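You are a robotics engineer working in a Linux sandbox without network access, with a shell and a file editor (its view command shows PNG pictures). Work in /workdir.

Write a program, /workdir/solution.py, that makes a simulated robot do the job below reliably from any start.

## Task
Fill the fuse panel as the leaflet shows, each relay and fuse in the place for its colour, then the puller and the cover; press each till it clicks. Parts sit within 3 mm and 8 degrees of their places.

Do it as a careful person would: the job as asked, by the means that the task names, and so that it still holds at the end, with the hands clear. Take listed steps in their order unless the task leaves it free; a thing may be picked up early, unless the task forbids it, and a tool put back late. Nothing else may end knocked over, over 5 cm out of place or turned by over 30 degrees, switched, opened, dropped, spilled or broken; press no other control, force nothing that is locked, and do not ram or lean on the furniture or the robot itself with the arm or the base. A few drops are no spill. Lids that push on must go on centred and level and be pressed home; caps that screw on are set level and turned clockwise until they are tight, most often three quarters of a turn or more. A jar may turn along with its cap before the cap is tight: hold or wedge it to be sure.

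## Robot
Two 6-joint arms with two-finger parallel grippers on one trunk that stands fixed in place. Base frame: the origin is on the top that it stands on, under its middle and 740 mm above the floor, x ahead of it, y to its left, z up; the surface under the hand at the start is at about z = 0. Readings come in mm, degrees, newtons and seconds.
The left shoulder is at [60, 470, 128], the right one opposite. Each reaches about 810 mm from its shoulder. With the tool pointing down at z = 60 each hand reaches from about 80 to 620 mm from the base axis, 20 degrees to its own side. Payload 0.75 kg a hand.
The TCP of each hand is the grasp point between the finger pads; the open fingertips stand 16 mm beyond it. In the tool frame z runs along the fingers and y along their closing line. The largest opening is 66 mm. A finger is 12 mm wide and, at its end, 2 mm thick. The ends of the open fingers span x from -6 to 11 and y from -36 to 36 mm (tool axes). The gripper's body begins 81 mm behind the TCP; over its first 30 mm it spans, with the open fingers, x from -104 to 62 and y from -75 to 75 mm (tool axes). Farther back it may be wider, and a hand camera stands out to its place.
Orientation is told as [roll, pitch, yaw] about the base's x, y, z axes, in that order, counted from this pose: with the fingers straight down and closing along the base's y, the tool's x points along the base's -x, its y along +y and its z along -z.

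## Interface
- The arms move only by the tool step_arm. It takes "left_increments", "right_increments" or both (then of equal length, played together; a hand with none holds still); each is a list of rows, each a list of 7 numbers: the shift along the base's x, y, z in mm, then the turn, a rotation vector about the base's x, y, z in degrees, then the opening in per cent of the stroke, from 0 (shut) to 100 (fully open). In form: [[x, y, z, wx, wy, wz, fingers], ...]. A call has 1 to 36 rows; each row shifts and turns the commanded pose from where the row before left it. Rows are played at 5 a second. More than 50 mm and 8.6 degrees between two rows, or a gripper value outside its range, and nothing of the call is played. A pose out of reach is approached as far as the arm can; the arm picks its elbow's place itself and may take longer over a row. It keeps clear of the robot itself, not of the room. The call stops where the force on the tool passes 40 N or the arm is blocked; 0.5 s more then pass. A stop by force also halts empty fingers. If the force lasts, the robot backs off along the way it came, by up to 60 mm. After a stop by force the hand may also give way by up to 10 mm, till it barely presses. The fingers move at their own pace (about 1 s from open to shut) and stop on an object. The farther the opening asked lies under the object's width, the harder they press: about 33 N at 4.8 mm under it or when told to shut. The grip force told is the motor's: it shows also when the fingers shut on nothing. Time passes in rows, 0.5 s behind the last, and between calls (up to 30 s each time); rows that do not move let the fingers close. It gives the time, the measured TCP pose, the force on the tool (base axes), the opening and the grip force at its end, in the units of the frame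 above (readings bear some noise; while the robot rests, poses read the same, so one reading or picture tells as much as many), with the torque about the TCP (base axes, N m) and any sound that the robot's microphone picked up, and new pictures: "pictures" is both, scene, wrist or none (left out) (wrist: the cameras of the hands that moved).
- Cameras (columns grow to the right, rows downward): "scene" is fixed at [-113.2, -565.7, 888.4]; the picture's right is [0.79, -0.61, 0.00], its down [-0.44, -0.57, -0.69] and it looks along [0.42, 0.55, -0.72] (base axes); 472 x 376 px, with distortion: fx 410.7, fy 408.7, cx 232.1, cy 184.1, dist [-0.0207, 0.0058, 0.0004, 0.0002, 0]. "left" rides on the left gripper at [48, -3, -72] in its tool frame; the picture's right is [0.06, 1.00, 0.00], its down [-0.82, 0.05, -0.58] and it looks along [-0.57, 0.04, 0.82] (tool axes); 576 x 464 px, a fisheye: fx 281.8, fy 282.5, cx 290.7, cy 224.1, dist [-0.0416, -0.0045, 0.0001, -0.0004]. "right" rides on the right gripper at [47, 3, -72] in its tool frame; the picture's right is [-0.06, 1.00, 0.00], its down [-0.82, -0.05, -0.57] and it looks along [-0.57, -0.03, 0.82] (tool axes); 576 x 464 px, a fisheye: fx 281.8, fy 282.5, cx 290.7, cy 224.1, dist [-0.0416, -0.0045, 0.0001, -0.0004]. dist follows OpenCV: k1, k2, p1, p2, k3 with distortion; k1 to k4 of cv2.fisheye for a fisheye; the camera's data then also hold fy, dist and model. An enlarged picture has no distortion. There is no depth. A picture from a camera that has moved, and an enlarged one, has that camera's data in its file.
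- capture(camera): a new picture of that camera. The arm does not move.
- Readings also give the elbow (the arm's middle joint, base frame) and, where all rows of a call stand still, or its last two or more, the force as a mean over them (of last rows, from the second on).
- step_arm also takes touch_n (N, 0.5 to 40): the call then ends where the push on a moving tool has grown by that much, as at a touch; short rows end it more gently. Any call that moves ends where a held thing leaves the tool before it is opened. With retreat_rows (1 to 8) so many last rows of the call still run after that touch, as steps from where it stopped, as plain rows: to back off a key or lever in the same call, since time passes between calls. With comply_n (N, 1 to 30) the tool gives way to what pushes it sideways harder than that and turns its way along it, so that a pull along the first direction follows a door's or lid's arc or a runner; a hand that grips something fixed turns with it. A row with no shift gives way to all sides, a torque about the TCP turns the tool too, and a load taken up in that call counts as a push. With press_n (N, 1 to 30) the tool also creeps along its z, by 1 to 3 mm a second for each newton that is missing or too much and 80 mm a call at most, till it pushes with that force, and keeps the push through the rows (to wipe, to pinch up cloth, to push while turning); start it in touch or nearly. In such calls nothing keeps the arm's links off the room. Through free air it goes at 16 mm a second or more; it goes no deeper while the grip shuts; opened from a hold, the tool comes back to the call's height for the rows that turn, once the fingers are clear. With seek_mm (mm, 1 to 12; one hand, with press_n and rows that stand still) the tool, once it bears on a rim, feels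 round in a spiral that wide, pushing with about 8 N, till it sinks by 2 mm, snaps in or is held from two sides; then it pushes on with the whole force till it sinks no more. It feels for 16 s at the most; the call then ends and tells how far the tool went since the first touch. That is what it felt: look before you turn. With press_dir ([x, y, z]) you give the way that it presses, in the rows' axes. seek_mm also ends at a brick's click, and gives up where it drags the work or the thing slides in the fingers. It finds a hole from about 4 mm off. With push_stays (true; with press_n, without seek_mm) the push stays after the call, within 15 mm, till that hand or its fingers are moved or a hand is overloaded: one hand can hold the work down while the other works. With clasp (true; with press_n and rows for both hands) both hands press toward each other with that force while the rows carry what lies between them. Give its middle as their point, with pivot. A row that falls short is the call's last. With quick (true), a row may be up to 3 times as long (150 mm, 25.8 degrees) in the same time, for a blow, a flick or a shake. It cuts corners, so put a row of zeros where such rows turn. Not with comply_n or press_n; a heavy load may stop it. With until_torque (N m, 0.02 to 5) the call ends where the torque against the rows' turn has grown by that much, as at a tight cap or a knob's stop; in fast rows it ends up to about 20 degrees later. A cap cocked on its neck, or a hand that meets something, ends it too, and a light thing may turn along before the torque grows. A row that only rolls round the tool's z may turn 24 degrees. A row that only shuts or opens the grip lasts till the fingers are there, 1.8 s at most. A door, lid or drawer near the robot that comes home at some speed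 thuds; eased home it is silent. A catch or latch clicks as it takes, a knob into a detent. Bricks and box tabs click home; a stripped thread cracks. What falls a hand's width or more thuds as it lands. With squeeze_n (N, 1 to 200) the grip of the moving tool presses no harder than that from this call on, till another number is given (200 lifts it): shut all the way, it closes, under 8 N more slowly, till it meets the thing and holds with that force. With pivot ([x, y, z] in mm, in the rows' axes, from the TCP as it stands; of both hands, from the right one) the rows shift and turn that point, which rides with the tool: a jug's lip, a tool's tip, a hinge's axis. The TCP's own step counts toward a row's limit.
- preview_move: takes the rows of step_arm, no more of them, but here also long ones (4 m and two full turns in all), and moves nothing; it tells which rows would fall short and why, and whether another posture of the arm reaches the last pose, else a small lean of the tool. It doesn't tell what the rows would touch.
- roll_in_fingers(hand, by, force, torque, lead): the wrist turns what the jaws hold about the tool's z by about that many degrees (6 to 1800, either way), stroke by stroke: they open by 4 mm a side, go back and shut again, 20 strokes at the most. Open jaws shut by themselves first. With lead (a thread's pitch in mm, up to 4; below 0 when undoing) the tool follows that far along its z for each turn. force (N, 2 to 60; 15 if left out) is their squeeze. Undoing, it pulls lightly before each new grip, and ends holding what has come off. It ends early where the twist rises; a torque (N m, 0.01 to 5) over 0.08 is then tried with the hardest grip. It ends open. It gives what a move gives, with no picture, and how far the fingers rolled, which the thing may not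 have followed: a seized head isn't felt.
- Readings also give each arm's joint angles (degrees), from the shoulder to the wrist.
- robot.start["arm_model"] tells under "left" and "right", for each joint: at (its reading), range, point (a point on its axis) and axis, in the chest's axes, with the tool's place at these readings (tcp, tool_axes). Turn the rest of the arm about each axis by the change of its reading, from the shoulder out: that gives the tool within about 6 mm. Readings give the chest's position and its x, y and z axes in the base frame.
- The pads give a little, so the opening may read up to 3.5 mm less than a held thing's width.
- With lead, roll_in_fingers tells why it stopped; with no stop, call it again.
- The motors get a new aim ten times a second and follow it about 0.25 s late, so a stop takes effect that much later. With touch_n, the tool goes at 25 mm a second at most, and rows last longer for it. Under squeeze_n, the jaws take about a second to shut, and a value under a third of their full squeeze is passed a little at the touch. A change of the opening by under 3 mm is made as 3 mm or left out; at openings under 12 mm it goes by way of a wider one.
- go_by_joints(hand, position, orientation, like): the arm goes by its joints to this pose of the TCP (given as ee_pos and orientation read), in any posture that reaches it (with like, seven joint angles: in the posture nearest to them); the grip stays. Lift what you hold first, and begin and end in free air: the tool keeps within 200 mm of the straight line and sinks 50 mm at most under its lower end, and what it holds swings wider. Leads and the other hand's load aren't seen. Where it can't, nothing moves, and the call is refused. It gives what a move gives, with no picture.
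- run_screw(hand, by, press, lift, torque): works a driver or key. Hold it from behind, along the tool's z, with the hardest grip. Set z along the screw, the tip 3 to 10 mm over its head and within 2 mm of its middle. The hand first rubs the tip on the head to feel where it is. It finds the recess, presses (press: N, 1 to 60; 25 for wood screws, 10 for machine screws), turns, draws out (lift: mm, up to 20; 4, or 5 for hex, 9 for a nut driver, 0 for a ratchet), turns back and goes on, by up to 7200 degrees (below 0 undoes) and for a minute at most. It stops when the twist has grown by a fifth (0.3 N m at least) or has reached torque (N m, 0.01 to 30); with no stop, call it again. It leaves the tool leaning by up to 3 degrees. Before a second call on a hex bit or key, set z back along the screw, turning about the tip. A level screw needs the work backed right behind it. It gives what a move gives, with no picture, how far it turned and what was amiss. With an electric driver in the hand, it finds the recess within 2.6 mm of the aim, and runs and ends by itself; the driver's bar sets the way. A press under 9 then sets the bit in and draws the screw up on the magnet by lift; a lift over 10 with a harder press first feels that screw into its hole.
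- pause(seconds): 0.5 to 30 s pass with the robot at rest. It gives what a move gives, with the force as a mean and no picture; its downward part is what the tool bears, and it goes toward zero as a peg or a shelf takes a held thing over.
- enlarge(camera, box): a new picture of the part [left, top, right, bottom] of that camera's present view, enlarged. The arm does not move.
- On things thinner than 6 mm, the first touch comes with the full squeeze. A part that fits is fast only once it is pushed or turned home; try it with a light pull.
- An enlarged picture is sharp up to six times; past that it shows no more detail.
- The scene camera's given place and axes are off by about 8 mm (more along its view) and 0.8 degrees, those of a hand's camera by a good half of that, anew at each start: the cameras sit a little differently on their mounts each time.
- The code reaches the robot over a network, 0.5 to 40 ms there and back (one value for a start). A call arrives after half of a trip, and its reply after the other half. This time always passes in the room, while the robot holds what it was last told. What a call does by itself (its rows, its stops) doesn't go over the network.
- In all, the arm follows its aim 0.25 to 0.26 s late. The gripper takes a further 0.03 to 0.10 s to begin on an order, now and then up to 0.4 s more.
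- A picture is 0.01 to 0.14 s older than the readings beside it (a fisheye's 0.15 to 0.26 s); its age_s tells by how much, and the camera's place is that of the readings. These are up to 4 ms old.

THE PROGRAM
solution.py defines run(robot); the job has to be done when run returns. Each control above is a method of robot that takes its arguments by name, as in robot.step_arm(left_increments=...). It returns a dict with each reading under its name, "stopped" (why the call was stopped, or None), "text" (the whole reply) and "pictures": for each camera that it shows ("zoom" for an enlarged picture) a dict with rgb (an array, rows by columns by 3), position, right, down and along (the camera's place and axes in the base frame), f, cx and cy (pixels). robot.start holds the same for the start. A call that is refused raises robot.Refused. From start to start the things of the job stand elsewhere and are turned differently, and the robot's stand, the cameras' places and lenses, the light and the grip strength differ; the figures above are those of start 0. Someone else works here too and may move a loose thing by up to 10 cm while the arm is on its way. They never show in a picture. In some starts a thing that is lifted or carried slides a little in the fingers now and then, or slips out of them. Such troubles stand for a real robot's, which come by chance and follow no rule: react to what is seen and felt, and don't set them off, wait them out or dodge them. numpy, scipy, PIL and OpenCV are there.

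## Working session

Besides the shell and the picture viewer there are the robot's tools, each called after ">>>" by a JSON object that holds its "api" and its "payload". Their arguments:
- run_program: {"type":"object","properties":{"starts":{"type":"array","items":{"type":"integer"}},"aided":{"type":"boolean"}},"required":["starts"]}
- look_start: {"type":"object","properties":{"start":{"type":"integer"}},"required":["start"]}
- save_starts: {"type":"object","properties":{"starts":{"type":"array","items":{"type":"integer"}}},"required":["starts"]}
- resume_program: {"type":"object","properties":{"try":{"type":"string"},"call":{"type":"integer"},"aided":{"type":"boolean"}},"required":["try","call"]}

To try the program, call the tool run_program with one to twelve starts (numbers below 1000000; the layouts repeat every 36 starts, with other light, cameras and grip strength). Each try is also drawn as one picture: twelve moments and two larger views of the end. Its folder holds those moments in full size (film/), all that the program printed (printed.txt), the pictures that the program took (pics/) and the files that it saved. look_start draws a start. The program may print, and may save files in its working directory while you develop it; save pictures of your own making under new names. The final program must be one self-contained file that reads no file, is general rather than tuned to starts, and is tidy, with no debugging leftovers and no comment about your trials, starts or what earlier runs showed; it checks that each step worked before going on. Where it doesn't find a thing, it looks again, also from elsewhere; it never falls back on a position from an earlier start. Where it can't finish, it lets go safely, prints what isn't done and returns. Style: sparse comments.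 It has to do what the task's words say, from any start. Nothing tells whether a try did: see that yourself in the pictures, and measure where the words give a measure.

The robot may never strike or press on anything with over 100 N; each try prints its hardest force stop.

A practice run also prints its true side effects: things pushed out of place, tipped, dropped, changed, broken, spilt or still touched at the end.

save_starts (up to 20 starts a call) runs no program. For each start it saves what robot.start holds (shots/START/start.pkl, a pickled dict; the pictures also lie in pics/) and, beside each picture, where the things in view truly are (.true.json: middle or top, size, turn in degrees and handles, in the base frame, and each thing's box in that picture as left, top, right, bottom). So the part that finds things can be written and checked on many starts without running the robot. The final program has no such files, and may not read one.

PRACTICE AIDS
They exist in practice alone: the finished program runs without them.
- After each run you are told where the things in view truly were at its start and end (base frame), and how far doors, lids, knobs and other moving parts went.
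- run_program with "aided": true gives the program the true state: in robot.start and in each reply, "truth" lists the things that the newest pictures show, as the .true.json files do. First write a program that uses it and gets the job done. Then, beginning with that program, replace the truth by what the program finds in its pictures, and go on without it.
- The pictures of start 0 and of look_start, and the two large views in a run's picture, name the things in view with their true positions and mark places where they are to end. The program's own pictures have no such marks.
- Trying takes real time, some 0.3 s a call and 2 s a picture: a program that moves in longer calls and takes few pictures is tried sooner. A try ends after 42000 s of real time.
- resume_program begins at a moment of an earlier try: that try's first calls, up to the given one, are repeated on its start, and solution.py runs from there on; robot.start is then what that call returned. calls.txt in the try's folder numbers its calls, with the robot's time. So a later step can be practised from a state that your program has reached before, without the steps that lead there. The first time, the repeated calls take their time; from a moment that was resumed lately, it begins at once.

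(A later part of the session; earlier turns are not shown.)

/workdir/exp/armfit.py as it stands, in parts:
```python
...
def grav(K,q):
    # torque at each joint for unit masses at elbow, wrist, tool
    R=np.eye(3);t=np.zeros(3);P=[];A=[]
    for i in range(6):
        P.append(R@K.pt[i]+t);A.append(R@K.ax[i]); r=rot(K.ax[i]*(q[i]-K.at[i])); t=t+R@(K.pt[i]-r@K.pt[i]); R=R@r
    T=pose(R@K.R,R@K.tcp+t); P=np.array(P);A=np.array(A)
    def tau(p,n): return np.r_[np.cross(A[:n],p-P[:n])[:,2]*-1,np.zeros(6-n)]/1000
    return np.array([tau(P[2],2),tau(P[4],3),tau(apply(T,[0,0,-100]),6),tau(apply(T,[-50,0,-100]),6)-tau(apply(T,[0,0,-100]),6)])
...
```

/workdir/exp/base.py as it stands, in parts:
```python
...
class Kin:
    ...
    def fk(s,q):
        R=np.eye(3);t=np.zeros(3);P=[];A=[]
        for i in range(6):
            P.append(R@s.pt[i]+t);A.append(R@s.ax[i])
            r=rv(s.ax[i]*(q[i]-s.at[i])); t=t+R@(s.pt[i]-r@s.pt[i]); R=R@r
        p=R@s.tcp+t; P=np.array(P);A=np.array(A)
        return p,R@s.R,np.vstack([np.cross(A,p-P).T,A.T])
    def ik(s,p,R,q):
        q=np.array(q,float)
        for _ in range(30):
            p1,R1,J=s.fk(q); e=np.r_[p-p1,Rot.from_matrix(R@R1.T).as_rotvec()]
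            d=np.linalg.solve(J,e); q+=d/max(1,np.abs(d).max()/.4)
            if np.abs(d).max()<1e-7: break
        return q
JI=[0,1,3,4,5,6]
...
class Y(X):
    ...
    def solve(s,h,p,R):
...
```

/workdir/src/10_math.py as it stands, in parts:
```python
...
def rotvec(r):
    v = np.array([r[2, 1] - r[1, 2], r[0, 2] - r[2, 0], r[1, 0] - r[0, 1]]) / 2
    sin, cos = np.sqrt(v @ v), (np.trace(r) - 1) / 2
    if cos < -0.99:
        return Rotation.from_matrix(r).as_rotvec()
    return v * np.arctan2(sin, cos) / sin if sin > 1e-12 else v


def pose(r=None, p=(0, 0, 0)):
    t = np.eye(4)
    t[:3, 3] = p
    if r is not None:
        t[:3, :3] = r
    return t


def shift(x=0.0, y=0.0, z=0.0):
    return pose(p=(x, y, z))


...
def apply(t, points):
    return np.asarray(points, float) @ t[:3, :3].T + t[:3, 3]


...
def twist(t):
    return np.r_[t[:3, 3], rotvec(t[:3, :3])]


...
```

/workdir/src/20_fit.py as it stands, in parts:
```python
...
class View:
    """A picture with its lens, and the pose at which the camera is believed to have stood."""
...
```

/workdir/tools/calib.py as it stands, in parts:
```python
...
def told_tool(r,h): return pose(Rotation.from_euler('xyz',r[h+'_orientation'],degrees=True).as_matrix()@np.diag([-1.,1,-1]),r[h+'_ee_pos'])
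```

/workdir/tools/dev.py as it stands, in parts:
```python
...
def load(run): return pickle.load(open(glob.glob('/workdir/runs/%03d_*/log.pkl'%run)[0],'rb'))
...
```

View /workdir/v/a.png

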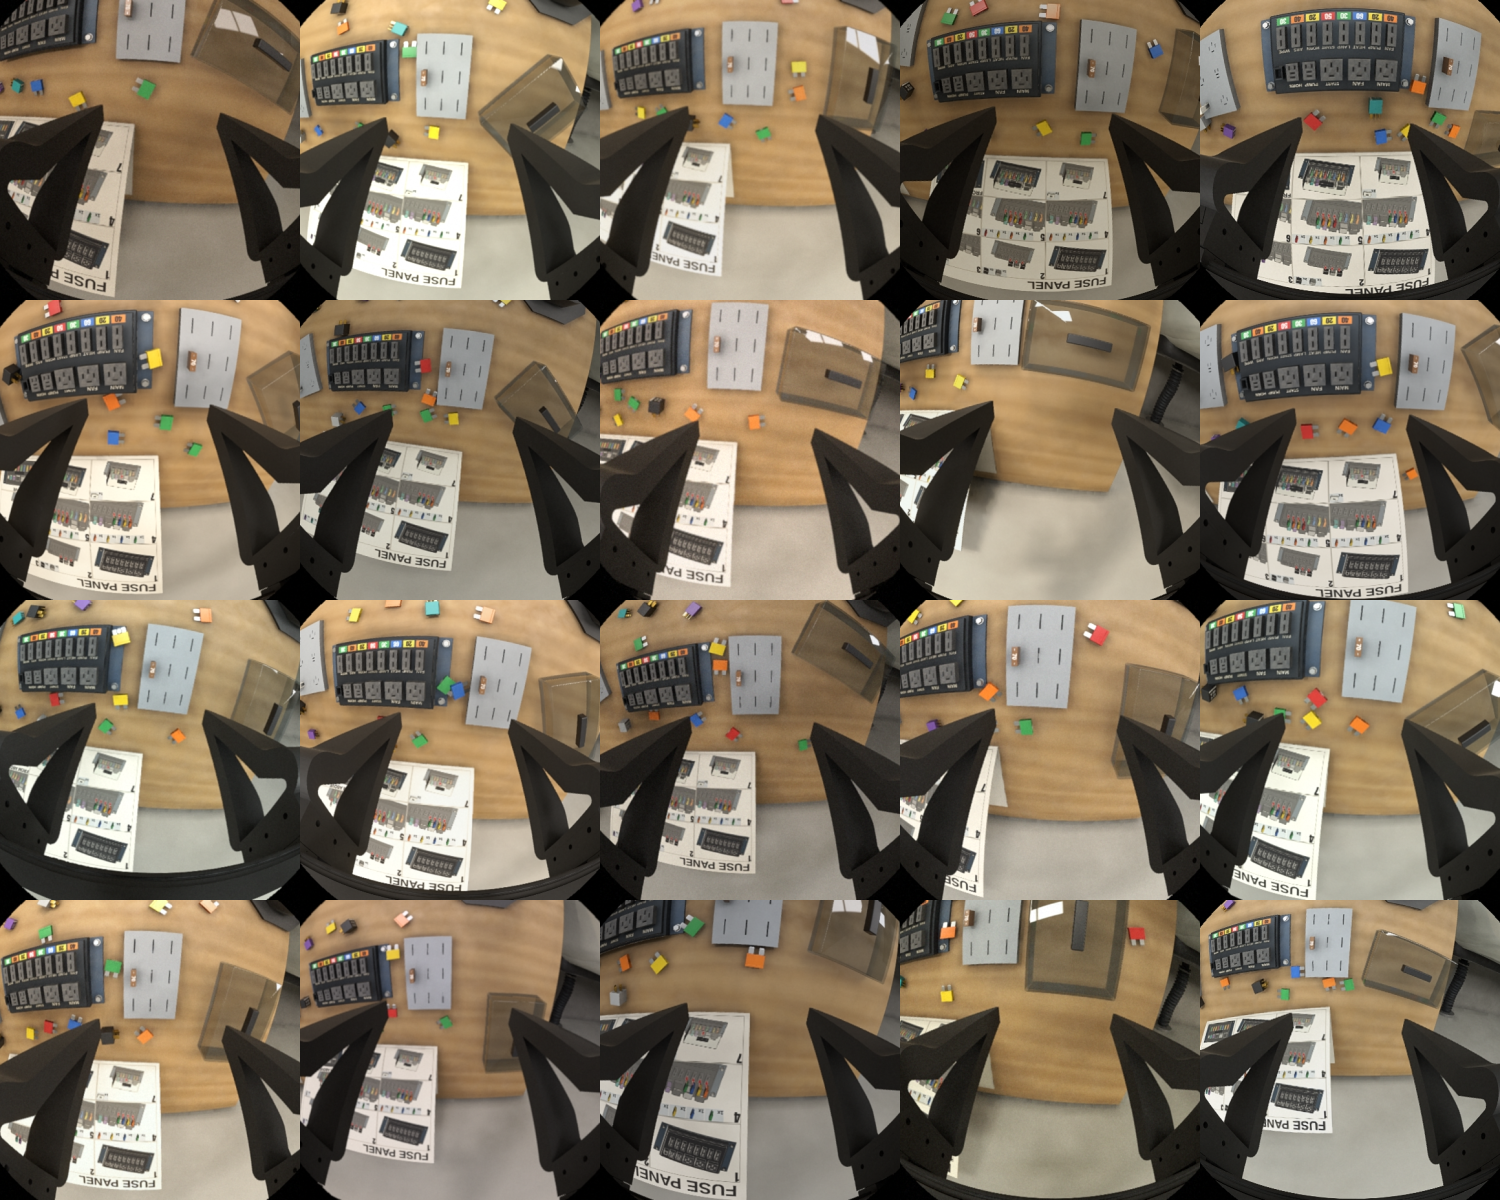

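```bash
cd /workdir && cat > exp/lead.py <<'EOF'
exec(open('/workdir/exp/armfit.py').read().split("if __name__")[0])
for s in (2,10,13):
    d=pickle.load(open(f'/workdir/exp/arm_007_start{s}.pkl','rb')); K={h:Kin(d['start'],h) for h in HANDS}
    for h in HANDS:
        O=[o for o in d['obs'] if o['h']==h]
        e=np.array([o['qc']-o['q'] for o in O])[1:]/DEG; dq=np.diff([o['qc'] for o in O],axis=0)/DEG; G=np.array([grav(K[h],o['q']) for o in O])[1:]
        line=[]
        for j in range(6):
            m=np.abs(dq[:,j])>2.5; sg=np.sign(dq[m,j]); tau=(.5*G[m,0,j]+.7*G[m,1,j]+G[m,2,j]+.4*G[m,3,j])
            A=np.c_[sg,tau,np.ones(m.sum())*0]; c=np.linalg.lstsq(A,e[m,j],rcond=None)[0]
            line.append('b%.2f g%5.2f(%.2f) r%.2f'%(c[0],c[1],np.abs(tau).mean(),np.std(e[m,j]-A@c)))
        print(s,h[0],' | '.join(line))
print(np.c_[dq,e]); print(G[:,:,1].round(2)[:5])
EOF
python3 exp/lead.py; python3 -c "
import pickle
d=pickle.load(open('/workdir/runs/007_start2/log.pkl','rb'));print(d['start']['arm_model']);print(d['log'][8]['text'])"
```

```text
2 l b0.34 g 0.00(0.00) r0.42 | b0.55 g-1.11(0.73) r0.61 | b0.36 g 0.85(0.52) r0.96 | b0.57 g-1.91(0.03) r1.00 | b0.32 g-12.67(0.02) r0.98 | b-0.06 g-105.75(0.01) r0.76
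2 r b0.04 g 0.00(0.00) r0.36 | b0.27 g-0.80(0.79) r0.92 | b0.01 g 2.13(0.54) r1.76 | b1.37 g57.52(0.02) r1.38 | b-0.51 g-45.41(0.04) r1.90 | b-0.05 g-134.12(0.01) r1.10
10 l b0.12 g 0.00(0.00) r0.64 | b0.19 g-0.31(0.69) r0.51 | b0.24 g 0.65(0.53) r0.84 | b0.42 g-0.69(0.03) r1.82 | b-0.40 g-26.66(0.02) r1.03 | b-0.41 g-154.72(0.01) r1.33
10 r b0.23 g 0.00(0.00) r0.40 | b0.26 g-0.38(0.73) r0.57 | b0.31 g 0.64(0.54) r1.03 | b0.91 g-9.11(0.03) r2.04 | b0.05 g-21.51(0.04) r1.28 | b-0.10 g-87.89(0.01) r2.41
13 l b0.22 g 0.00(0.00) r0.35 | b0.63 g-1.38(0.81) r0.92 | b0.40 g 1.49(0.51) r1.62 | b0.34 g-3.56(0.03) r0.86 | b0.33 g-1.31(0.02) r1.52 | b-0.14 g15.58(0.00) r0.74
13 r b0.23 g 0.00(0.00) r0.53 | b0.43 g-0.84(0.82) r0.94 | b0.21 g 1.34(0.54) r1.76 | b0.33 g12.44(0.02) r2.06 | b0.07 g-20.09(0.04) r1.18 | b-0.26 g-174.64(0.01) r1.29
[[  13.3     1.9     9.62    7.89  -28.14  122.25   -0.39    0.44    0.84    3.14   -0.68   -2.69]
 [ -28.59    8.49  -11.      7.19   40.87 -120.62    0.08    0.53   -0.81   -0.71   -0.34   -0.99]
 [  38.21   10.22  -14.51  -27.74  -23.25  106.84   -0.37    0.34   -0.77    1.46   -0.06   -1.07]
 [  -5.07   16.65  -39.34   -7.36   31.82   64.43   -0.73   -2.25    4.06    1.32   -3.43   -0.46]
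 [ -10.95  -37.54   48.56    7.26  -16.81 -203.57    0.39   -1.87    2.11   -1.15   -2.37    0.14]
 [   8.65   17.29    0.03    0.48  -23.4   163.96   -0.48    0.13    0.13    2.32   -1.06   -1.94]
 [  -3.07   -5.64   -2.41   -5.17   15.29  -86.52   -0.1    -0.72   -0.55   -0.49   -0.14   -0.19]
 [ -19.15   -1.23   -6.94   15.81   17.34 -102.13    0.03   -1.22    1.34   -0.7    -2.2    -0.77]
 [  44.31   32.6   -44.26  -51.26   24.41   72.88    0.32   -0.59    1.17   -0.96   -0.92    0.9 ]
 [ -20.74  -43.33   72.42   28.07  -65.    -29.18    0.28   -0.7     0.61   -1.71   -1.37    1.22]
 [   5.08  -28.3    32.05  -25.57  -22.48  -34.56    0.87   -0.51    2.11   -5.47   -3.23    5.87]
 [   9.73    0.37   -6.63    7.62   17.69   32.58    1.52   -0.06    0.33   -3.82   -1.55    4.64]
 [  -8.87   15.83  -15.21    8.79   -4.09  126.43   -0.89    0.6    -0.53    2.04   -0.7    -1.65]
 [ -27.76   -1.96   15.19   63.97   11.59 -107.47   -0.3     0.37   -0.19   -0.36    0.33   -0.64]
 [  17.89   46.26  -68.78  -35.45   40.48   34.26    0.52    0.66   -1.38   -0.52    0.61    0.25]
 [  12.74  -24.79   44.9   -35.08  -59.08   93.16   -0.38   -0.85    0.48    2.73   -1.25   -2.28]
 [ -22.96   15.36  -32.86   51.31   40.45  -15.96   -0.67    0.46   -0.66    2.1     0.42   -1.96]
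 [  18.53  -10.87    1.19  -28.07    3.88  -48.79    0.21   -0.86    0.04   -0.01    0.52   -0.4 ]
 [  -5.49   16.4    -4.15   -1.2   -16.23   25.38   -0.57    0.26   -0.81    1.18    0.02   -0.64]
 [   9.26    1.94  -22.17   -7.68   36.03  -27.78    0.31    0.33   -1.08   -0.17    0.7    -0.44]
 [   1.01   14.64  -13.4   -16.14   -0.22 -103.94    0.72   -2.91    5.35   -1.41   -4.28    0.99]]
[[ 0.07  0.36  0.42 -0.02]
 [ 0.11  0.4   0.4   0.05]
 [ 0.16  0.46  0.49 -0.01]
 [ 0.24  0.52  0.54 -0.05]
 [ 0.07  0.36  0.39  0.03]]
{'left': {'at': [37.7, -3.09, 0.0, 81.3, 0.01, 102.9, 37.55], 'range': [[-175.0, 175.0], [-104.0, 70.0], [0.0, 0.0], [2.0, 178.0], [-175.0, 175.0], [-105.0, 126.0], [-175.0, 175.0]], 'point': [[60.0, 470.0, -48.0], [60.0, 470.0, 0.0], [60.0, 470.0, 0.0], [94.3, 443.5, 302.8], [249.2, 323.8, 343.7], [326.6, 263.9, 364.1], [325.0, 265.2, 259.3]], 'axis': [[0.0, 0.0, -1.0], [0.6115, 0.7912, 0.0], [0.0, 0.0, 0.0], [0.6115, 0.7912, 0.0], [-0.7746, 0.5986, -0.2042], [0.6115, 0.7912, -0.0001], [0.0155, -0.0118, 0.9998]], 'slides': [False, False, False, False, False, False, False], 'tcp': [323.6, 266.3, 164.4], 'tool_axes': [[-0.9999, 0.0017, 0.0147], [0.0019, 0.9999, 0.0118], [-0.0147, 0.0118, -0.9998]]}, 'right': {'at': [63.24, 33.99, 0.0, 40.66, 0.07, 106.78, 62.7], 'range': [[-175.0, 175.0], [-104.0, 70.0], [0.0, 0.0], [2.0, 178.0], [-175.0, 175.0], [-105.0, 126.0], [-175.0, 175.0]], 'point': [[60.0, -470.0, -48.0], [60.0, -470.0, 0.0], [60.0, -470.0, 0.0], [157.8, -276.2, 215.5], [244.6, -104.0, 268.4], [288.0, -17.9, 294.9], [286.7, -20.1, 190.2]], 'axis': [[0.0, 0.0, 1.0], [-0.8929, 0.4503, 0.0], [0.0, 0.0, 0.0], [-0.8929, 0.4503, 0.0], [0.4342, 0.861, 0.2647], [-0.893, 0.45, 0.0012], [-0.0122, -0.0217, -0.9997]], 'slides': [False, False, False, False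, False, False, False], 'tcp': [285.7, -22.2, 95.2], 'tool_axes': [[-0.9999, -0.0088, 0.0116], [-0.0091, 0.9997, -0.0216], [-0.0115, -0.0217, -0.9997]]}}
clock: 38.0
left_ee_pos: [317.8, 117.7, 164.2]
left_orientation: [-17.2, 31.2, 28.6]
left_force: [-5.5, 2.5, -0.7]
left_mean force: [-5.42, 3.94, -1.1]
left_ft_torque: [0.05, -0.06, -0.13]
left_opening: 66.0
left_grip_force: 0.1
left_joint angles: [38.7, 11.2, 0.0, 94.9, 36.8, 72.2, 61.0]
left_elbow: [151.0, 397.1, 411.0]
right_ee_pos: [278.7, -420.0, 276.8]
right_orientation: [0.9, 0.2, -0.1]
right_force: [1.6, 1.2, 0.7]
right_mean force: [1.14, 0.84, 0.6]
right_ft_torque: [-0.03, 0.0, -0.07]
right_opening: 66.0
right_grip_force: 0.0
right_joint angles: [12.1, -24.7, 0.0, 104.9, 0.9, 99.8, 12.3]
right_elbow: [-10.1, -485.1, 426.0]
left joints allow a turn about the tool's z of: [230.0, -110.0]
chest position: [0.0, -0.1, 127.9]
chest axes: [[1.0, 0.0, 0.0], [0.0, 1.0, 0.0], [0.0, 0.0, 1.0]]
```

```bash
cd /workdir && cat > exp/lead2.py <<'EOF'
exec(open('/workdir/exp/armfit.py').read().split("if __name__")[0])
d=pickle.load(open('/workdir/runs/007_start13/log.pkl','rb')); K={h:Kin(d['start'],h) for h in HANDS}; JI=[0,1,3,4,5,6]
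for r in d['log']:
    for h in HANDS:
        if h in r.get('pictures',{}):
            T=told_tool(r,h); c=r['cmd'][h]; q=np.radians(np.array(r[h+'_joint angles'])[JI]); qc=K[h].ik(c[0],c[1],q)
            print(h[0],r['clock'],'dp',c[0]-T[:3,3],'dw',rotvec(c[1]@T[:3,:3].T)/DEG,'dq',(qc-q)/DEG,'q',(q/DEG).round(0), [l for l in r['text'].split('\n') if not l.startswith(('left_','right_','chest','clock')) and 'allow' not in l][:1])
EOF
python3 exp/lead2.py | cut -c1-220
```

```text
l 16.7 dp [-0.35 -4.31  2.5 ] dw [-1.98  0.45 -0.38] dq [-0.37 -0.23  0.21  1.67 -1.38 -1.01] q [ 58.  15.  78.   7.  75. 134.] []
l 20.1 dp [ 2.34 -0.85  1.66] dw [-1.22  0.77 -0.42] dq [-0.59  0.29 -0.52  1.27  0.22 -1.15] q [47. 30. 64. 20. 92. 92.] []
l 23.8 dp [ 0.   -1.04  2.88] dw [-1.02  0.31  0.29] dq [-0.18 -0.33 -0.01  0.78 -0.34  0.41] q [ 62.  47.  15.   2. 121. 104.] []
l 36.4 dp [-1.35  2.34  2.45] dw [-1.91 -2.    0.19] dq [-0.41 -2.06  2.49  0.98 -2.83 -1.38] q [  34.   -5.   98.   21.   70. -151.] []
l 49.9 dp [-1.63 -0.58  1.85] dw [-1.85  0.03 -0.22] dq [-0.54 -0.64  0.95  2.27 -0.87 -1.99] q [ 41.  -8. 111.  27.  56. 131.] []
l 55.2 dp [ 0.   -2.93  2.79] dw [ 0.09 -0.17 -0.36] dq [ 0.3   0.52 -1.27 -0.19  0.78 -0.27] q [ 62.  20.  74. -12.  87.  40.] []
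l 62.0 dp [ 0.83 -0.49  3.56] dw [-2.28 -0.33  0.68] dq [-0.52 -1.91  2.84  1.01 -2.88 -0.28] q [ 53.  34.  44.  14. 100. 168.] []
l 76.1 dp [-1.34  0.14  3.6 ] dw [-1.94 -1.8  -0.3 ] dq [ 0.3  -1.56  1.68 -0.86 -2.62  0.7 ] q [  56.  -13.  113.   -8.   51. -123.] []
l 89.3 dp [ 0.31 -2.17  4.33] dw [-2.4   0.16 -0.24] dq [-0.38 -1.47  1.66  1.11 -2.29  0.19] q [ 67.  36.  45. -15.  96. 148.] []
l 102.7 dp [0.72 1.14 3.81] dw [-2.12 -1.56  0.12] dq [-0.02 -1.55  1.76 -0.63 -2.83  0.6 ] q [  60.  -10.  106.   -6.   54. -129.] []
l 111.4 dp [-1.72 -0.88  2.82] dw [ 0.07 -0.2   0.59] dq [ 0.22  1.23 -2.82 -0.43  1.73  0.  ] q [ 76.  45.  29. -23. 121.  36.] []
l 117.5 dp [0.33 2.71 6.35] dw [-1.25 -2.03 -0.37] dq [ 0.28 -1.99  1.74 -1.22 -1.79  0.7 ] q [ 58.   9.  92. -18.  75. -75.] []
l 121.7 dp [ 0.5  -0.54  4.05] dw [-2.22 -0.91 -1.09] dq [ 0.15 -2.59  3.89 -0.13 -3.58  0.99] q [  76.   41.   44.  -30.  101. -137.] []
l 135.3 dp [1.57 1.53 7.2 ] dw [-2.62  0.17  0.42] dq [-0.71 -1.86  1.35  0.93 -1.97  0.11] q [ 72.  13.  84. -15.  75. 148.] []
l 148.9 dp [ 1.91 -0.2   8.61] dw [-2.64 -1.54 -0.24] dq [-0.27 -1.94  1.46 -0.23 -2.59  0.11] q [  62.    7.   97.  -10.   63. -137.] []
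l 156.1 dp [-0.4  -2.17  3.91] dw [-0.17 -1.08  0.28] dq [ 0.47  0.23 -0.95 -0.9   0.52  0.53] q [ 70.  22.  63. -20. 104.   2.] []
l 161.9 dp [0.46 0.12 6.19] dw [-1.15 -0.02 -0.2 ] dq [-0.48 -0.35 -0.33  0.93  0.73 -0.69] q [ 32.  -2. 108.  46.  67.  51.] []
l 166.2 dp [ 1.56 -2.84  4.57] dw [ 0.3  -0.58 -0.1 ] dq [ 0.31  0.63 -1.51 -0.65  1.01  0.  ] q [ 65.  -0.  93. -13.  79.  30.] []
l 172.4 dp [-0.37 -2.03  4.14] dw [-1.74 -1.67 -0.46] dq [ 0.68 -0.94  1.05 -1.56 -1.75  1.35] q [ 77.  10.  86. -27.  80. -82.] []
l 179.1 dp [-0.47  0.42  9.28] dw [-0.23 -1.76 -0.01] dq [ 0.36 -1.08 -0.66 -0.75  0.03  0.32] q [ 34.   7.  83.  25.  96. -24.] []
l 181.9 dp [ 1.99 -1.61  6.19] dw [ 0.05 -0.87  0.39] dq [ 0.22  0.16 -1.27 -0.74  0.83  0.59] q [59. 23. 72. -5. 82.  3.] []
l 184.4 dp [-0.15  0.61 10.85] dw [-0.66 -1.5  -0.32] dq [ 0.53 -1.18 -0.1  -1.28  0.34  0.31] q [ 73.  18.  81. -20.  83.  -7.] []
r 197.9 dp [ 1.65 -0.08 -5.51] dw [-0.73 -0.64 -0.12] dq [ 0.29  0.19  0.44 -0.91 -0.73  0.01] q [ 43.  -0.  90.  28.  74. -12.] []
r 204.5 dp [-0.96  2.48 -4.7 ] dw [1.14 0.89 0.54] dq [-0.32  0.39  0.96  3.09 -0.86 -2.74] q [ 56.   1.  99.  32.  46. 113.] []
r 211.2 dp [ 4.43  0.98 -1.54] dw [-0.05 -1.44  0.75] dq [ 0.09  0.48 -0.74 -0.72 -0.39 -1.06] q [28. 10. 90. 43. 86. -9.] []
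r 217.3 dp [0.78 3.89 2.75] dw [1.12 0.63 0.51] dq [-0.39  0.3  -0.66  1.44 -0.14 -1.11] q [66. 20. 75. 13. 63. 98.] []
r 221.6 dp [ 2.66 -0.33  1.39] dw [ 2.08  0.16 -0.24] dq [-0.67 -2.44  4.6   1.18 -3.72 -0.49] q [ 61.  40.  31.   6.  98. 162.] []
r 232.1 dp [-0.75 -2.71  1.87] dw [ 0.8  -2.08 -0.4 ] dq [ 0.49 -1.88  2.06 -1.26 -2.33  0.14] q [ 49.   1.  82.  16.  80. -42.] []
r 240.9 dp [0.58 3.45 0.8 ] dw [1.71 0.46 0.52] dq [-0.46  0.01  0.29  2.22 -1.24 -1.9 ] q [ 59.  17.  84.  12.  56. 124.] []
r 246.3 dp [ 2.76 -0.03  8.98] dw [ 0.86 -1.31  0.08] dq [-0.04 -0.73 -0.52 -0.55 -0.14 -0.22] q [55. 12. 82. 10. 70. 35.] []
r 252.2 dp [ 2.03 -1.03  1.34] dw [ 0.69 -2.25 -0.24] dq [ 0.11 -1.26  1.34 -0.84 -2.21 -0.75] q [ 36.  11.  73.  26.  89. -66.] []
r 256.9 dp [0.37 0.43 0.54] dw [ 0.36 -1.24 -0.47] dq [ 0.32 -0.46  0.98 -0.9  -0.79  0.93] q [ 80.  43.  29. -25. 112.   5.] []
r 261.6 dp [ 2.27 -0.71  3.2 ] dw [ 0.6  -1.63 -0.47] dq [ 0.39 -0.69  0.6  -1.84 -1.3   1.35] q [ 59.  -0. 102.   4.  48. -25.] []
r 266.1 dp [-1.24  0.36 -3.01] dw [ 1.71 -1.58 -0.32] dq [ 1.07 -0.49  2.15 -6.1  -3.08  6.5 ] q [ 64. -29. 133. -17.  27. -64.] []
r 269.1 dp [0.21 4.03 2.8 ] dw [ 1.58 -1.4  -1.09] dq [ 1.6  -0.02  0.32 -3.98 -1.49  4.78] q [ 73. -29. 128. -12.  43. -30.] []
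r 276.0 dp [3.79 3.22 0.63] dw [0.85 0.55 0.13] dq [-0.87  0.61 -0.49  2.01 -0.79 -1.69] q [ 67. -14. 113.  -9.  38. 103.] []
r 282.2 dp [ 1.43 -1.01 -2.19] dw [-0.3  -0.45  0.56] dq [-0.23  0.35 -0.1  -0.32  0.21 -0.76] q [ 38. -15. 128.  57.  49.  -6.] []
r 286.8 dp [-1.22  3.54  0.64] dw [-0.25 -0.49  0.58] dq [ 0.55  0.61 -1.39 -0.57  0.58  0.3 ] q [55. 31. 61. 22. 89. 28.] []
r 292.3 dp [-1.98  1.03  5.39] dw [1.62 0.61 0.72] dq [-0.4  -0.88  0.51  2.55 -1.3  -2.24] q [ 69.   7. 104. -16.  32. 123.] []
r 296.2 dp [2.64 1.8  3.51] dw [1.81 0.26 0.88] dq [-0.67  0.38 -0.56  2.05  0.25 -2.09] q [ 46.  22.  72.  36.  71. 107.] []
r 300.1 dp [-3.56 -2.62  6.2 ] dw [ 0.24 -0.33  0.7 ] dq [ 0.26 -0.88  0.03 -0.02  0.54 -0.49] q [64. 12. 72. 10. 74. 57.] []
r 303.0 dp [4.05 1.78 3.08] dw [ 1.01  0.34 -0.1 ] dq [-0.63  0.22 -0.71  1.18 -0.09 -0.7 ] q [59. 27. 69.  7. 59. 82.] []
r 306.2 dp [-1.96  1.34  2.48] dw [-0.01 -0.29  0.71] dq [ 0.33  0.36 -1.08 -0.2   0.64 -0.48] q [68. 29. 47.  1. 94. 54.] []
r 312.1 dp [-1.52  1.9   2.32] dw [ 1.14 -2.15  0.48] dq [ 0.74 -3.    5.62 -1.44 -4.28  0.98] q [ 68.  47.  27. -14.  99. -51.] []
```

```bash
cd /workdir && cat > exp/lead3.py <<'EOF'
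exec(open('/workdir/exp/armfit.py').read().split("if __name__")[0])
for s in (2,10,13):
    d=pickle.load(open(f'/workdir/exp/arm_007_start{s}.pkl','rb')); K={h:Kin(d['start'],h) for h in HANDS}
    for h in HANDS:
        O=[o for o in d['obs'] if o['h']==h]; A=[];b=[];W=[]
        for o0,o in zip(O,O[1:]):
            p,R,J=K[h].fk(o['qc']); Ji=np.linalg.inv(J); G=grav(K[h],o['q']); dq=(o['qc']-o0['qc'])/DEG
            a=np.c_[-Ji[:,:3]/DEG,-Ji[:,3:]@R,np.diag(np.sign(dq)),np.diag(.5*G[0]+.7*G[1]+G[2]+.4*G[3])]
            A.append(a);b.append((o['qc']-o['q'])/DEG);W.append(np.abs(dq)>2.5)
        A=np.concatenate(A);b=np.concatenate(b);W=np.concatenate(W)
        c=np.linalg.solve(A[W].T@A[W]+1e-4*np.eye(18),A[W].T@b[W]); r=np.where(W,b-A@c,np.nan).reshape(-1,6)
        print(s,h[0],'off',c[:6],'band',c[6:12],'grav',c[12:],'\n    res',np.nanstd(r,0),'start',d['start'][h+'_ee_pos']+c[:3],d['start'][h+'_orientation'])
EOF
python3 exp/lead3.py
```

```text
2 l off [-0.36  0.55  5.12  0.58 -0.84 -0.09] band [0.35 0.54 0.43 0.1  0.05 0.32] grav [ 0.   -1.3  -0.81 -4.63 -1.2  -5.88] 
    res [0.1  0.18 0.17 0.12 0.16 0.14] start [323.44 266.75 297.52] [0.7, 0.8, -0.1]
2 r off [-1.73 -0.77 10.61 -1.32 -0.46 -0.09] band [0.27 0.54 0.37 0.09 0.05 0.37] grav [ 0.   -1.11 -1.   -5.52 -4.36 -7.38] 
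    res [0.09 0.16 0.12 0.19 0.15 0.24] start [284.17 -22.97 233.81] [-1.2, 0.7, 0.5]
10 l off [-0.89  0.39  7.5   1.06 -0.92 -0.13] band [ 0.23  0.54  0.48  0.   -0.02  0.4 ] grav [ 0.   -1.23 -0.84 -8.45 -5.83 18.88] 
    res [0.1  0.17 0.15 0.14 0.17 0.17] start [314.41 159.69 271.7 ] [1.0, 0.8, -0.4]
10 r off [-1.27  0.4   7.77 -0.97 -0.72 -0.09] band [0.25 0.51 0.48 0.1  0.16 0.28] grav [ 0.   -1.02 -1.08 -5.81 -4.43 -6.24] 
    res [0.07 0.19 0.26 0.21 0.22 0.25] start [ 321.83 -141.8   282.87] [-0.9, 0.7, 0.2]
13 l off [-0.58  0.    4.94  0.8  -1.04  0.06] band [0.21 0.59 0.26 0.02 0.01 0.35] grav [ 0.   -1.45 -0.47 -5.84  4.67  6.82] 
    res [0.12 0.15 0.3  0.2  0.15 0.23] start [348.02 230.   230.54] [0.7, 0.9, -0.2]
13 r off [-0.38  1.25  7.68 -1.17 -0.71  0.01] band [ 0.25  0.57  0.51 -0.01  0.23  0.42] grav [ 0.   -0.94 -1.12 -8.72 -7.3  -3.36] 
    res [0.1  0.18 0.28 0.2  0.22 0.22] start [ 335.42 -104.05  252.78] [-1.0, 0.8, 0.5]
```

```bash
cd /workdir && cat > src/40_arm.py <<'EOF'


# ---------------------------------------------------------------- arms

DOWN = np.diag([-1.0, 1.0, -1.0])
LIMITS = np.array([[-170, -85, 36, -150, 18, -171], [170, 78, 170, 150, 121, 171]]) * DEG
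FULL_OPENING = 66.0


def about(axis, angles):
    """Rotations about a base axis (0, 1, 2), for an array of angles."""
    r = np.zeros(np.shape(angles) + (3, 3))
    i, j = (axis + 1) % 3, (axis + 2) % 3
    r[..., axis, axis] = 1
    r[..., i, i] = r[..., j, j] = np.cos(angles)
    r[..., j, i] = np.sin(angles)
    r[..., i, j] = -r[..., j, i]
    return r


def ease(n):
    return (1 - np.cos(np.pi * np.arange(1, n + 1) / n)) / 2


class Arm:
    """Joint angles q are the motors'; the links truly stand at q + offsets."""

    def __init__(self, start, hand):
        model = start['arm_model'][hand]
        points = np.array(model['point'] + [model['tcp']]) + start['chest position']
        self.hand, self.shoulder = hand, points[1]
        self.links = np.linalg.norm(points[[3, 5, 7]] - points[[1, 3, 5]], axis=1)
        self.offsets, self.trim = np.zeros(6), np.zeros(6)
        self.slack = np.array([[-1], [1]]) * [0.25, 0.5, 0.4, 0.05, 0.08, 0.33] * DEG
        self.rising = np.ones(6, int)
        self.read(start)
        self.aim, self.grip = self.q + self.sag(self.q), FULL_OPENING
        self.told_mount = inv(self.reading) @ View(start['pictures'][hand]).told
        self.mount = self.told_mount

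    def read(self, reply):
        r = Rotation.from_euler('xyz', reply[self.hand + '_orientation'], degrees=True).as_matrix()
        self.reading = pose(r @ DOWN, reply[self.hand + '_ee_pos'])
        self.q = self.inverse(self.reading)
        self.opening = reply[self.hand + '_opening']
        self.force = np.array(reply[self.hand + '_force'])

    def chain(self, q):
        """Tool poses, and a point and the axis of each joint."""
        q = np.asarray(q)
        r, p, points, spins = np.eye(3), self.shoulder + np.zeros(q.shape[:-1] + (3,)), [], []
        for i, (axis, length) in enumerate(zip((2, 1, 1, 2, 1, 2), (0, self.links[0], self.links[1], 0, 0, self.links[2]))):
            r = r @ about(axis, q[..., i])
            points.append(p)
            spins.append(r[..., axis])
            p = p + length * r[..., 2]
        tool = np.zeros(q.shape[:-1] + (4, 4))
        tool[..., :3, :3], tool[..., :3, 3], tool[..., 3, 3] = r, p, 1
        return tool, np.stack(points, -2), np.stack(spins, -2)

    def inverse(self, tool):
        """Joint angles with the elbow up; out of reach, the arm comes out stretched."""
        upper, fore, hand = self.links
        x, y, z = np.moveaxis(tool[..., :3, 3] - hand * tool[..., :3, 2] - self.shoulder, -1, 0)
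        bend = np.arccos(np.clip((x * x + y * y + z * z - upper ** 2 - fore ** 2) / (2 * upper * fore), -1, 1))
        lift = np.arctan2(np.hypot(x, y), z) - np.arctan2(fore * np.sin(bend), upper + fore * np.cos(bend))
        swing = np.arctan2(y, x)
        m = about(1, -lift - bend) @ about(2, -swing) @ tool[..., :3, :3]
        return np.stack([swing, lift, bend, np.arctan2(m[..., 1, 2], m[..., 0, 2]),
                         np.arccos(np.clip(m[..., 2, 2], -1, 1)), np.arctan2(m[..., 2, 1], -m[..., 2, 0])], -1)

    def jacobian(self, q):
        tool, points, spins = self.chain(q)
        return np.c_[np.cross(spins, tool[:3, 3] - points), spins].T

    def sag(self, q):
        """How far the aim has to lead each joint to bear the arm's weight."""
        tool, points, spins = self.chain(q)
        masses = ((0.5, points[2], 2), (0.7, points[4], 3), (1.0, apply(tool, [-20, 0, -100]), 6))
        torque = sum(m * np.cross(spins, p - points)[:, 2] * (np.arange(6) < n) for m, p, n in masses)
        return torque * [0, 1.15, 0.9, 6, 4, 6] * DEG / 1000

    def true(self, q=None):
        """Where the tool truly is at these motor angles; trim is what the last look showed on top."""
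        tool = self.chain((self.q if q is None else q) + self.offsets)[0]
        tool[..., :3, :3] = rot(self.trim[3:]) @ tool[..., :3, :3]
        tool[..., :3, 3] += self.trim[:3]
        return tool

    def solve(self, tool):
        tool = np.array(tool)
        tool[..., :3, :3] = rot(-self.trim[3:]) @ tool[..., :3, :3]
        tool[..., :3, 3] -= self.trim[:3]
        return self.inverse(tool) - self.offsets

    def room(self, tool):
        """Degrees to the nearest joint limit."""
        q = self.solve(tool)
        return np.minimum(q - LIMITS[0], LIMITS[1] - q).min(-1) / DEG

    def swing(self, q, start=None):
        """A path on which all joints turn evenly."""
        start = self.q if start is None else start
        tools = self.chain(np.linspace(start, q, 9))[0]
        way = np.linalg.norm(np.diff(tools[:, :3, 3], axis=0), axis=1).sum()
        n = int(max(way / 26, np.abs(q - start).max() / DEG / 4.5)) + 2
        return start + (q - start) * ease(n)[:, None]

    def line(self, tool, step=20.0, start=None):
        """A straight path of the tool."""
        start = self.true(start)
        way, spin = tool[:3, 3] - start[:3, 3], rotvec(tool[:3, :3] @ start[:3, :3].T)
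        n = int(max(np.linalg.norm(way) / step, np.linalg.norm(spin) / DEG / 4)) + 1
        return self.solve([pose(rot(s * spin) @ start[:3, :3], start[:3, 3] + s * way) for s in ease(n)])

    def rows(self, path):
        """Rows that take the joints along a path; the aim leads each joint by its friction and sag."""
        rows, last, at = [], self.q, self.chain(self.aim)[0]
        for q in path:
            self.rising = np.where(np.abs(q - last) > 0.015 * DEG, q > last, self.rising).astype(int)
            aim = q + self.sag(q) + self.slack[self.rising, range(6)]
            for n in itertools.count(1):
                tools = np.concatenate([at[None], self.chain(np.linspace(self.aim, aim, n + 1)[1:])[0]])
                steps = [np.r_[b[:3, 3] - a[:3, 3], rotvec(b[:3, :3] @ a[:3, :3].T) / DEG] for a, b in zip(tools, tools[1:])]
                if (np.linalg.norm(np.reshape(steps, (n, 2, 3)), axis=2) < [49, 8.4]).all():
                    break
            rows += [[*map(float, step), 100 * self.grip / FULL_OPENING] for step in steps]
            self.aim, last, at = aim, q, tools[-1]
        return rows

    def learn(self, start):
        """Takes in by how much the joints, moving freely, stayed behind their aim."""
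        miss = self.aim - self.q - self.sag(self.q) - self.slack[self.rising, range(6)]
        self.slack[self.rising, range(6)] += miss
        if np.abs(self.q - start).max() > 4 * DEG:
            self.slack[1 - self.rising, range(6)] += miss
        middle, half = self.slack.mean(0), np.clip((self.slack[1] - self.slack[0]) / 2, 0, 0.8 * DEG)
        self.slack = np.array([middle - half, middle + half])
EOF
cat > tools/build.sh <<'EOF'
#!/bin/bash
# build.sh [extra files]: src -> solution.py (+ dev extras)
cd /workdir && cat src/[0-9]*.py "$@" > solution.py && python3 -c "import ast;ast.parse(open('/workdir/solution.py').read())" && wc -l solution.py
EOF
chmod +x tools/build.sh
cat > /tmp/t.py <<'EOF'
exec(open('/workdir/tools/dev.py').read())
d=pickle.load(open('/workdir/runs/007_start13/log.pkl','rb'))
for h in HANDS:
    a=Arm(d['start'],h); print(a.links,a.shoulder)
    for r in d['log'][5:40:7]:
        a.read(r); print(a.q/DEG,r[h+'_joint angles'],twist(inv(a.chain(a.q)[0])@a.reading),a.chain(a.q)[1][2],r[h+'_elbow'],a.sag(a.q)/DEG)
EOF
python3 /tmp/t.py
```

```text
[305.91 299.97 199.74] [ 60.1 470.  127.9]
[ -58.09   25.87   66.83   -6.57   74.97 -134.46] [58.1, 14.6, 0.0, 78.1, 6.6, 75.0, 134.4] [ 0. -0.  0.  0.  0. -0.] [130.65 356.71 403.16] [130.9, 357.2, 403.0] [ 0.   -0.93 -0.47  0.02 -0.03  0.01]
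[-55.86  -1.3  101.23   8.34  50.86 123.4 ] [55.9, -12.6, 0.0, 112.6, -8.4, 50.7, -123.4] [ 0.  0. -0. -0.  0.  0.] [ 56.2  475.76 433.73] [55.9, 475.9, 433.9] [ 0.   -0.6  -0.49 -0.03 -0.15 -0.04]
[-61.76  18.55  85.79  10.36  62.72 136.71] [61.8, 7.3, 0.0, 97.0, -10.4, 62.7, -136.8] [-0. -0.  0.  0. -0.  0.] [106.14 384.29 417.92] [105.9, 383.9, 418.1] [ 0.   -0.82 -0.45  0.02 -0.03 -0.  ]
[-73.2   28.99  70.08  20.03  83.38   7.34] [73.2, 17.8, 0.0, 81.3, -20.0, 83.4, -7.4] [-0.  0.  0.  0.  0.  0.] [102.95 328.09 395.49] [103.2, 328.1, 395.0] [ 0.   -0.97 -0.47  0.18 -0.05 -0.04]
[-12.79 -13.79  95.37  -0.47  98.22 -12.86] [12.8, -25.0, 0.0, 106.6, 0.4, 98.3, 12.8] [ 0. -0.  0. -0.  0.  0.] [-11.02 486.15 424.99] [-11.0, 486.0, 425.1] [ 0.   -0.42 -0.47  0.02 -0.08  0.  ]
[305.88 299.97 199.75] [  60.1 -470.   127.9]
[ 11.59 -13.22  93.44   1.01  99.67  11.86] [11.6, -24.4, 0.0, 104.7, 1.0, 99.7, 11.7] [-0.  0. -0. -0. -0.  0.] [  -8.45 -484.05  425.67] [-7.9, -484.1, 425.9] [ 0.   -0.42 -0.47 -0.01 -0.08 -0.  ]
[ 11.54 -13.5   93.71   0.89  99.61  11.79] [11.5, -24.7, 0.0, 104.9, 0.9, 99.6, 11.7] [0. 0. 0. 0. 0. 0.] [  -9.84 -484.28  425.33] [-9.9, -484.0, 425.0] [ 0.   -0.42 -0.47 -0.01 -0.08 -0.  ]
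[ 11.54 -13.57  93.71   0.87  99.58  11.79] [11.5, -24.8, 0.0, 104.9, 0.9, 99.6, 11.7] [ 0.  0.  0.  0.  0. -0.] [ -10.22 -484.36  425.24] [-9.9, -484.0, 425.0] [ 0.   -0.42 -0.47 -0.01 -0.08 -0.  ]
[ 11.54 -13.57  93.71   0.87  99.58  11.79] [11.5, -24.8, 0.0, 104.9, 0.9, 99.6, 11.7] [ 0.  0.  0.  0.  0. -0.] [ -10.22 -484.36  425.24] [-9.9, -484.0, 425.0] [ 0.   -0.42 -0.47 -0.01 -0.08 -0.  ]
[66.2  31.28 64.13 12.79 62.92 98.16] [66.2, 20.1, 0.0, 75.3, 12.9, 62.9, 98.0] [ 0.  0.  0. -0.  0. -0.] [ 124.18 -324.69  389.32] [124.0, -324.8, 388.9] [ 0.   -1.02 -0.49  0.   -0.13 -0.04]
```

```bash
cd /workdir && sed -i 's/LIMITS = np.array(\[\[-170, -85, 36, -150, 18, -171\], \[170, 78, 170, 150, 121, 171\]\])/LIMITS = np.array([[-170, -85, 22, -150, 18, -171], [170, 78, 162, 150, 122, 171]])/' src/40_arm.py && cat > src/45_body.py <<'EOF'


class Body:
    """The robot's controls, in terms of joint paths and views."""

    def __init__(self, robot):
        self.robot, self.reply, self.fresh = robot, robot.start, {}
        self.arms = {hand: Arm(robot.start, hand) for hand in HANDS}

    def take(self, reply):
        self.reply = reply
        for arm in self.arms.values():
            arm.read(reply)
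        self.fresh = dict(reply.get('pictures') or {})
        return reply

    def anchor(self, arm):
        """Makes the commanded pose a known one."""
        tool = arm.chain(arm.q + arm.sag(arm.q))[0]
        orientation = Rotation.from_matrix(tool[:3, :3] @ DOWN).as_euler('xyz', degrees=True)
        like = self.reply[arm.hand + '_joint angles']
        self.take(self.robot.go_by_joints(hand=arm.hand, position=tool[:3, 3].tolist(),
                                          orientation=orientation.tolist(), like=like))
        arm.aim = arm.inverse(tool)

    def play(self, paths, rest=1, free=True, picture=False, **options):
        """Moves arms along their paths; gives the reason if that was stopped."""
        starts = {arm: arm.q for arm in paths}
        rows = {arm: arm.rows(path) for arm, path in paths.items()}
        count = max(map(len, rows.values())) + rest
        for arm in paths:
            rows[arm] += [[0] * 6 + [100 * arm.grip / FULL_OPENING]] * (count - len(rows[arm]))
        for i in range(0, count, 36):
            shots = {'pictures': 'wrist'} if picture and i + 36 >= count else {}
            moves = {arm.hand + '_increments': r[i:i + 36] for arm, r in rows.items()}
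            reply = self.take(self.robot.step_arm(**moves, **shots, **options))
            if reply['stopped']:
                for arm in paths:
                    self.anchor(arm)
                return reply['stopped']
        if free:
            for arm in paths:
                arm.learn(starts[arm])
        return None

    def miss(self, arm, q):
        """How far the fingertips lie from where they would at q, a degree counting as 0.6 mm."""
        d = twist(inv(arm.true(q) @ shift(z=25)) @ arm.true() @ shift(z=25))
        return np.linalg.norm(np.r_[d[:3], 0.6 * d[3:] / DEG])

    def settle(self, arm, q, within, tries=4):
        for _ in range(tries):
            if self.miss(arm, q) < within:
                return
            self.play({arm: [np.where(np.abs(q - arm.q) > [.02, .02, .02, .1, .1, .2] * np.array(DEG), q, arm.q)]})

    def look(self, arm, pixels=None):
        """A view from the hand's camera; with pixels, an enlarged one that shows them."""
        if pixels is None:
            picture = self.fresh.get(arm.hand) or self.take(self.robot.capture(camera=arm.hand))['pictures'][arm.hand]
        else:
            low, high = pixels.min(0), pixels.max(0)
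            half = np.clip((high - low).max() / 2, 48, 230)
            middle = np.clip((low + high) / 2, half, [576 - half, 464 - half])
            frame = [int(round(v)) for v in np.r_[middle - half, middle + half]]
            picture = self.take(self.robot.enlarge(camera=arm.hand, box=frame))['pictures']['zoom']
        return View(picture, arm.true() @ arm.mount)
EOF
cat > tools/rec.py <<'EOF'


# ---- development recorder
import pickle as _pickle, time as _time
class Recorder:
    def __init__(s, robot):
        s._r, s.start, s.Refused, s.log, s.t0 = robot, robot.start, robot.Refused, [], _time.time()
        s.f = open('log.pks', 'wb'); _pickle.dump(dict(name='start', reply=s.start), s.f); s.n = 0; s.tag = None; s.spent = 0
    def __getattr__(s, name):
        if name.startswith('_'): raise AttributeError(name)
        def call(**kw):
            t = _time.time(); r = getattr(s._r, name)(**kw); s.n += 1; s.spent += _time.time() - t
            _pickle.dump(dict(name=name, kw=kw, reply=r, tag=s.tag, n=s.n), s.f); s.f.flush(); s.tag = None
            return r
        return call
EOF
cat >> tools/dev.py <<'EOF'
def pks(run):
    out=[]; f=open(glob.glob(f'/workdir/runs/{run}*/log.pks')[0],'rb')
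    while True:
        try: out.append(pickle.load(f))
        except Exception: return out
EOF
cat > exp/e1.py <<'EOF'

def run(robot):
    robot=Recorder(robot); b=Body(robot); L,R=b.arms['left'],b.arms['right']; np.set_printoptions(precision=2,suppress=True,linewidth=170)
    for a in (L,R):
        q0=a.q; b.anchor(a); print(b.reply['text'].split('\n')[0][:150],(a.q-q0)/DEG)
    def tool(x,y,z,yaw=0,tilt=0): return pose(about(2,yaw*DEG)@about(1,tilt*DEG)@DOWN,(x,y,z))
    b.play({a:a.line(shift(z=max(0,250-a.true()[2,3]))@a.true()) for a in (L,R)})
    stops=[(150,340,280,0,10),(380,330,280,20,5),(370,110,280,-20,5),(170,90,280,0,10)]
    for i in range(4):
        x,y,z,yaw,t=stops[i]; x2,y2,z2,yaw2,t2=stops[(2,3,0,1)[i]]
        robot.tag='survey'
        print(b.play({L:L.swing(L.solve(tool(x,y,z,yaw,t))),R:R.swing(R.solve(tool(x2,-y2,z2,-yaw2,t2)))},rest=2,picture=True))
    rng=np.random.default_rng(1); out=[]
    for k in range(6):
        T=tool(rng.uniform(280,350),rng.uniform(0,150),110,rng.uniform(-100,100)); q=L.solve(T)
        b.play({L:L.swing(q)}); e=[b.miss(L,q)]
        for j in range(3):
            b.settle(L,q,.15,1); e.append(b.miss(L,q))
        for m in range(2):
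            q=L.solve(shift(*rng.normal(0,1.5,3))@L.true()); e.append(-1)
            for j in range(3):
                b.settle(L,q,.15,1); e.append(b.miss(L,q))
        T=shift(z=-18)@L.true(); b.play({L:L.line(T,4)}); print(np.array(e),'down',L.true()[:3,3]-T[:3,3],(L.slack[1]-L.slack[0])/2/DEG)
        b.play({L:L.line(shift(z=30)@L.true())})
    print(robot.n,robot.spent)
EOF
tools/build.sh tools/rec.py exp/e1.py
```

```text
640 solution.py
```

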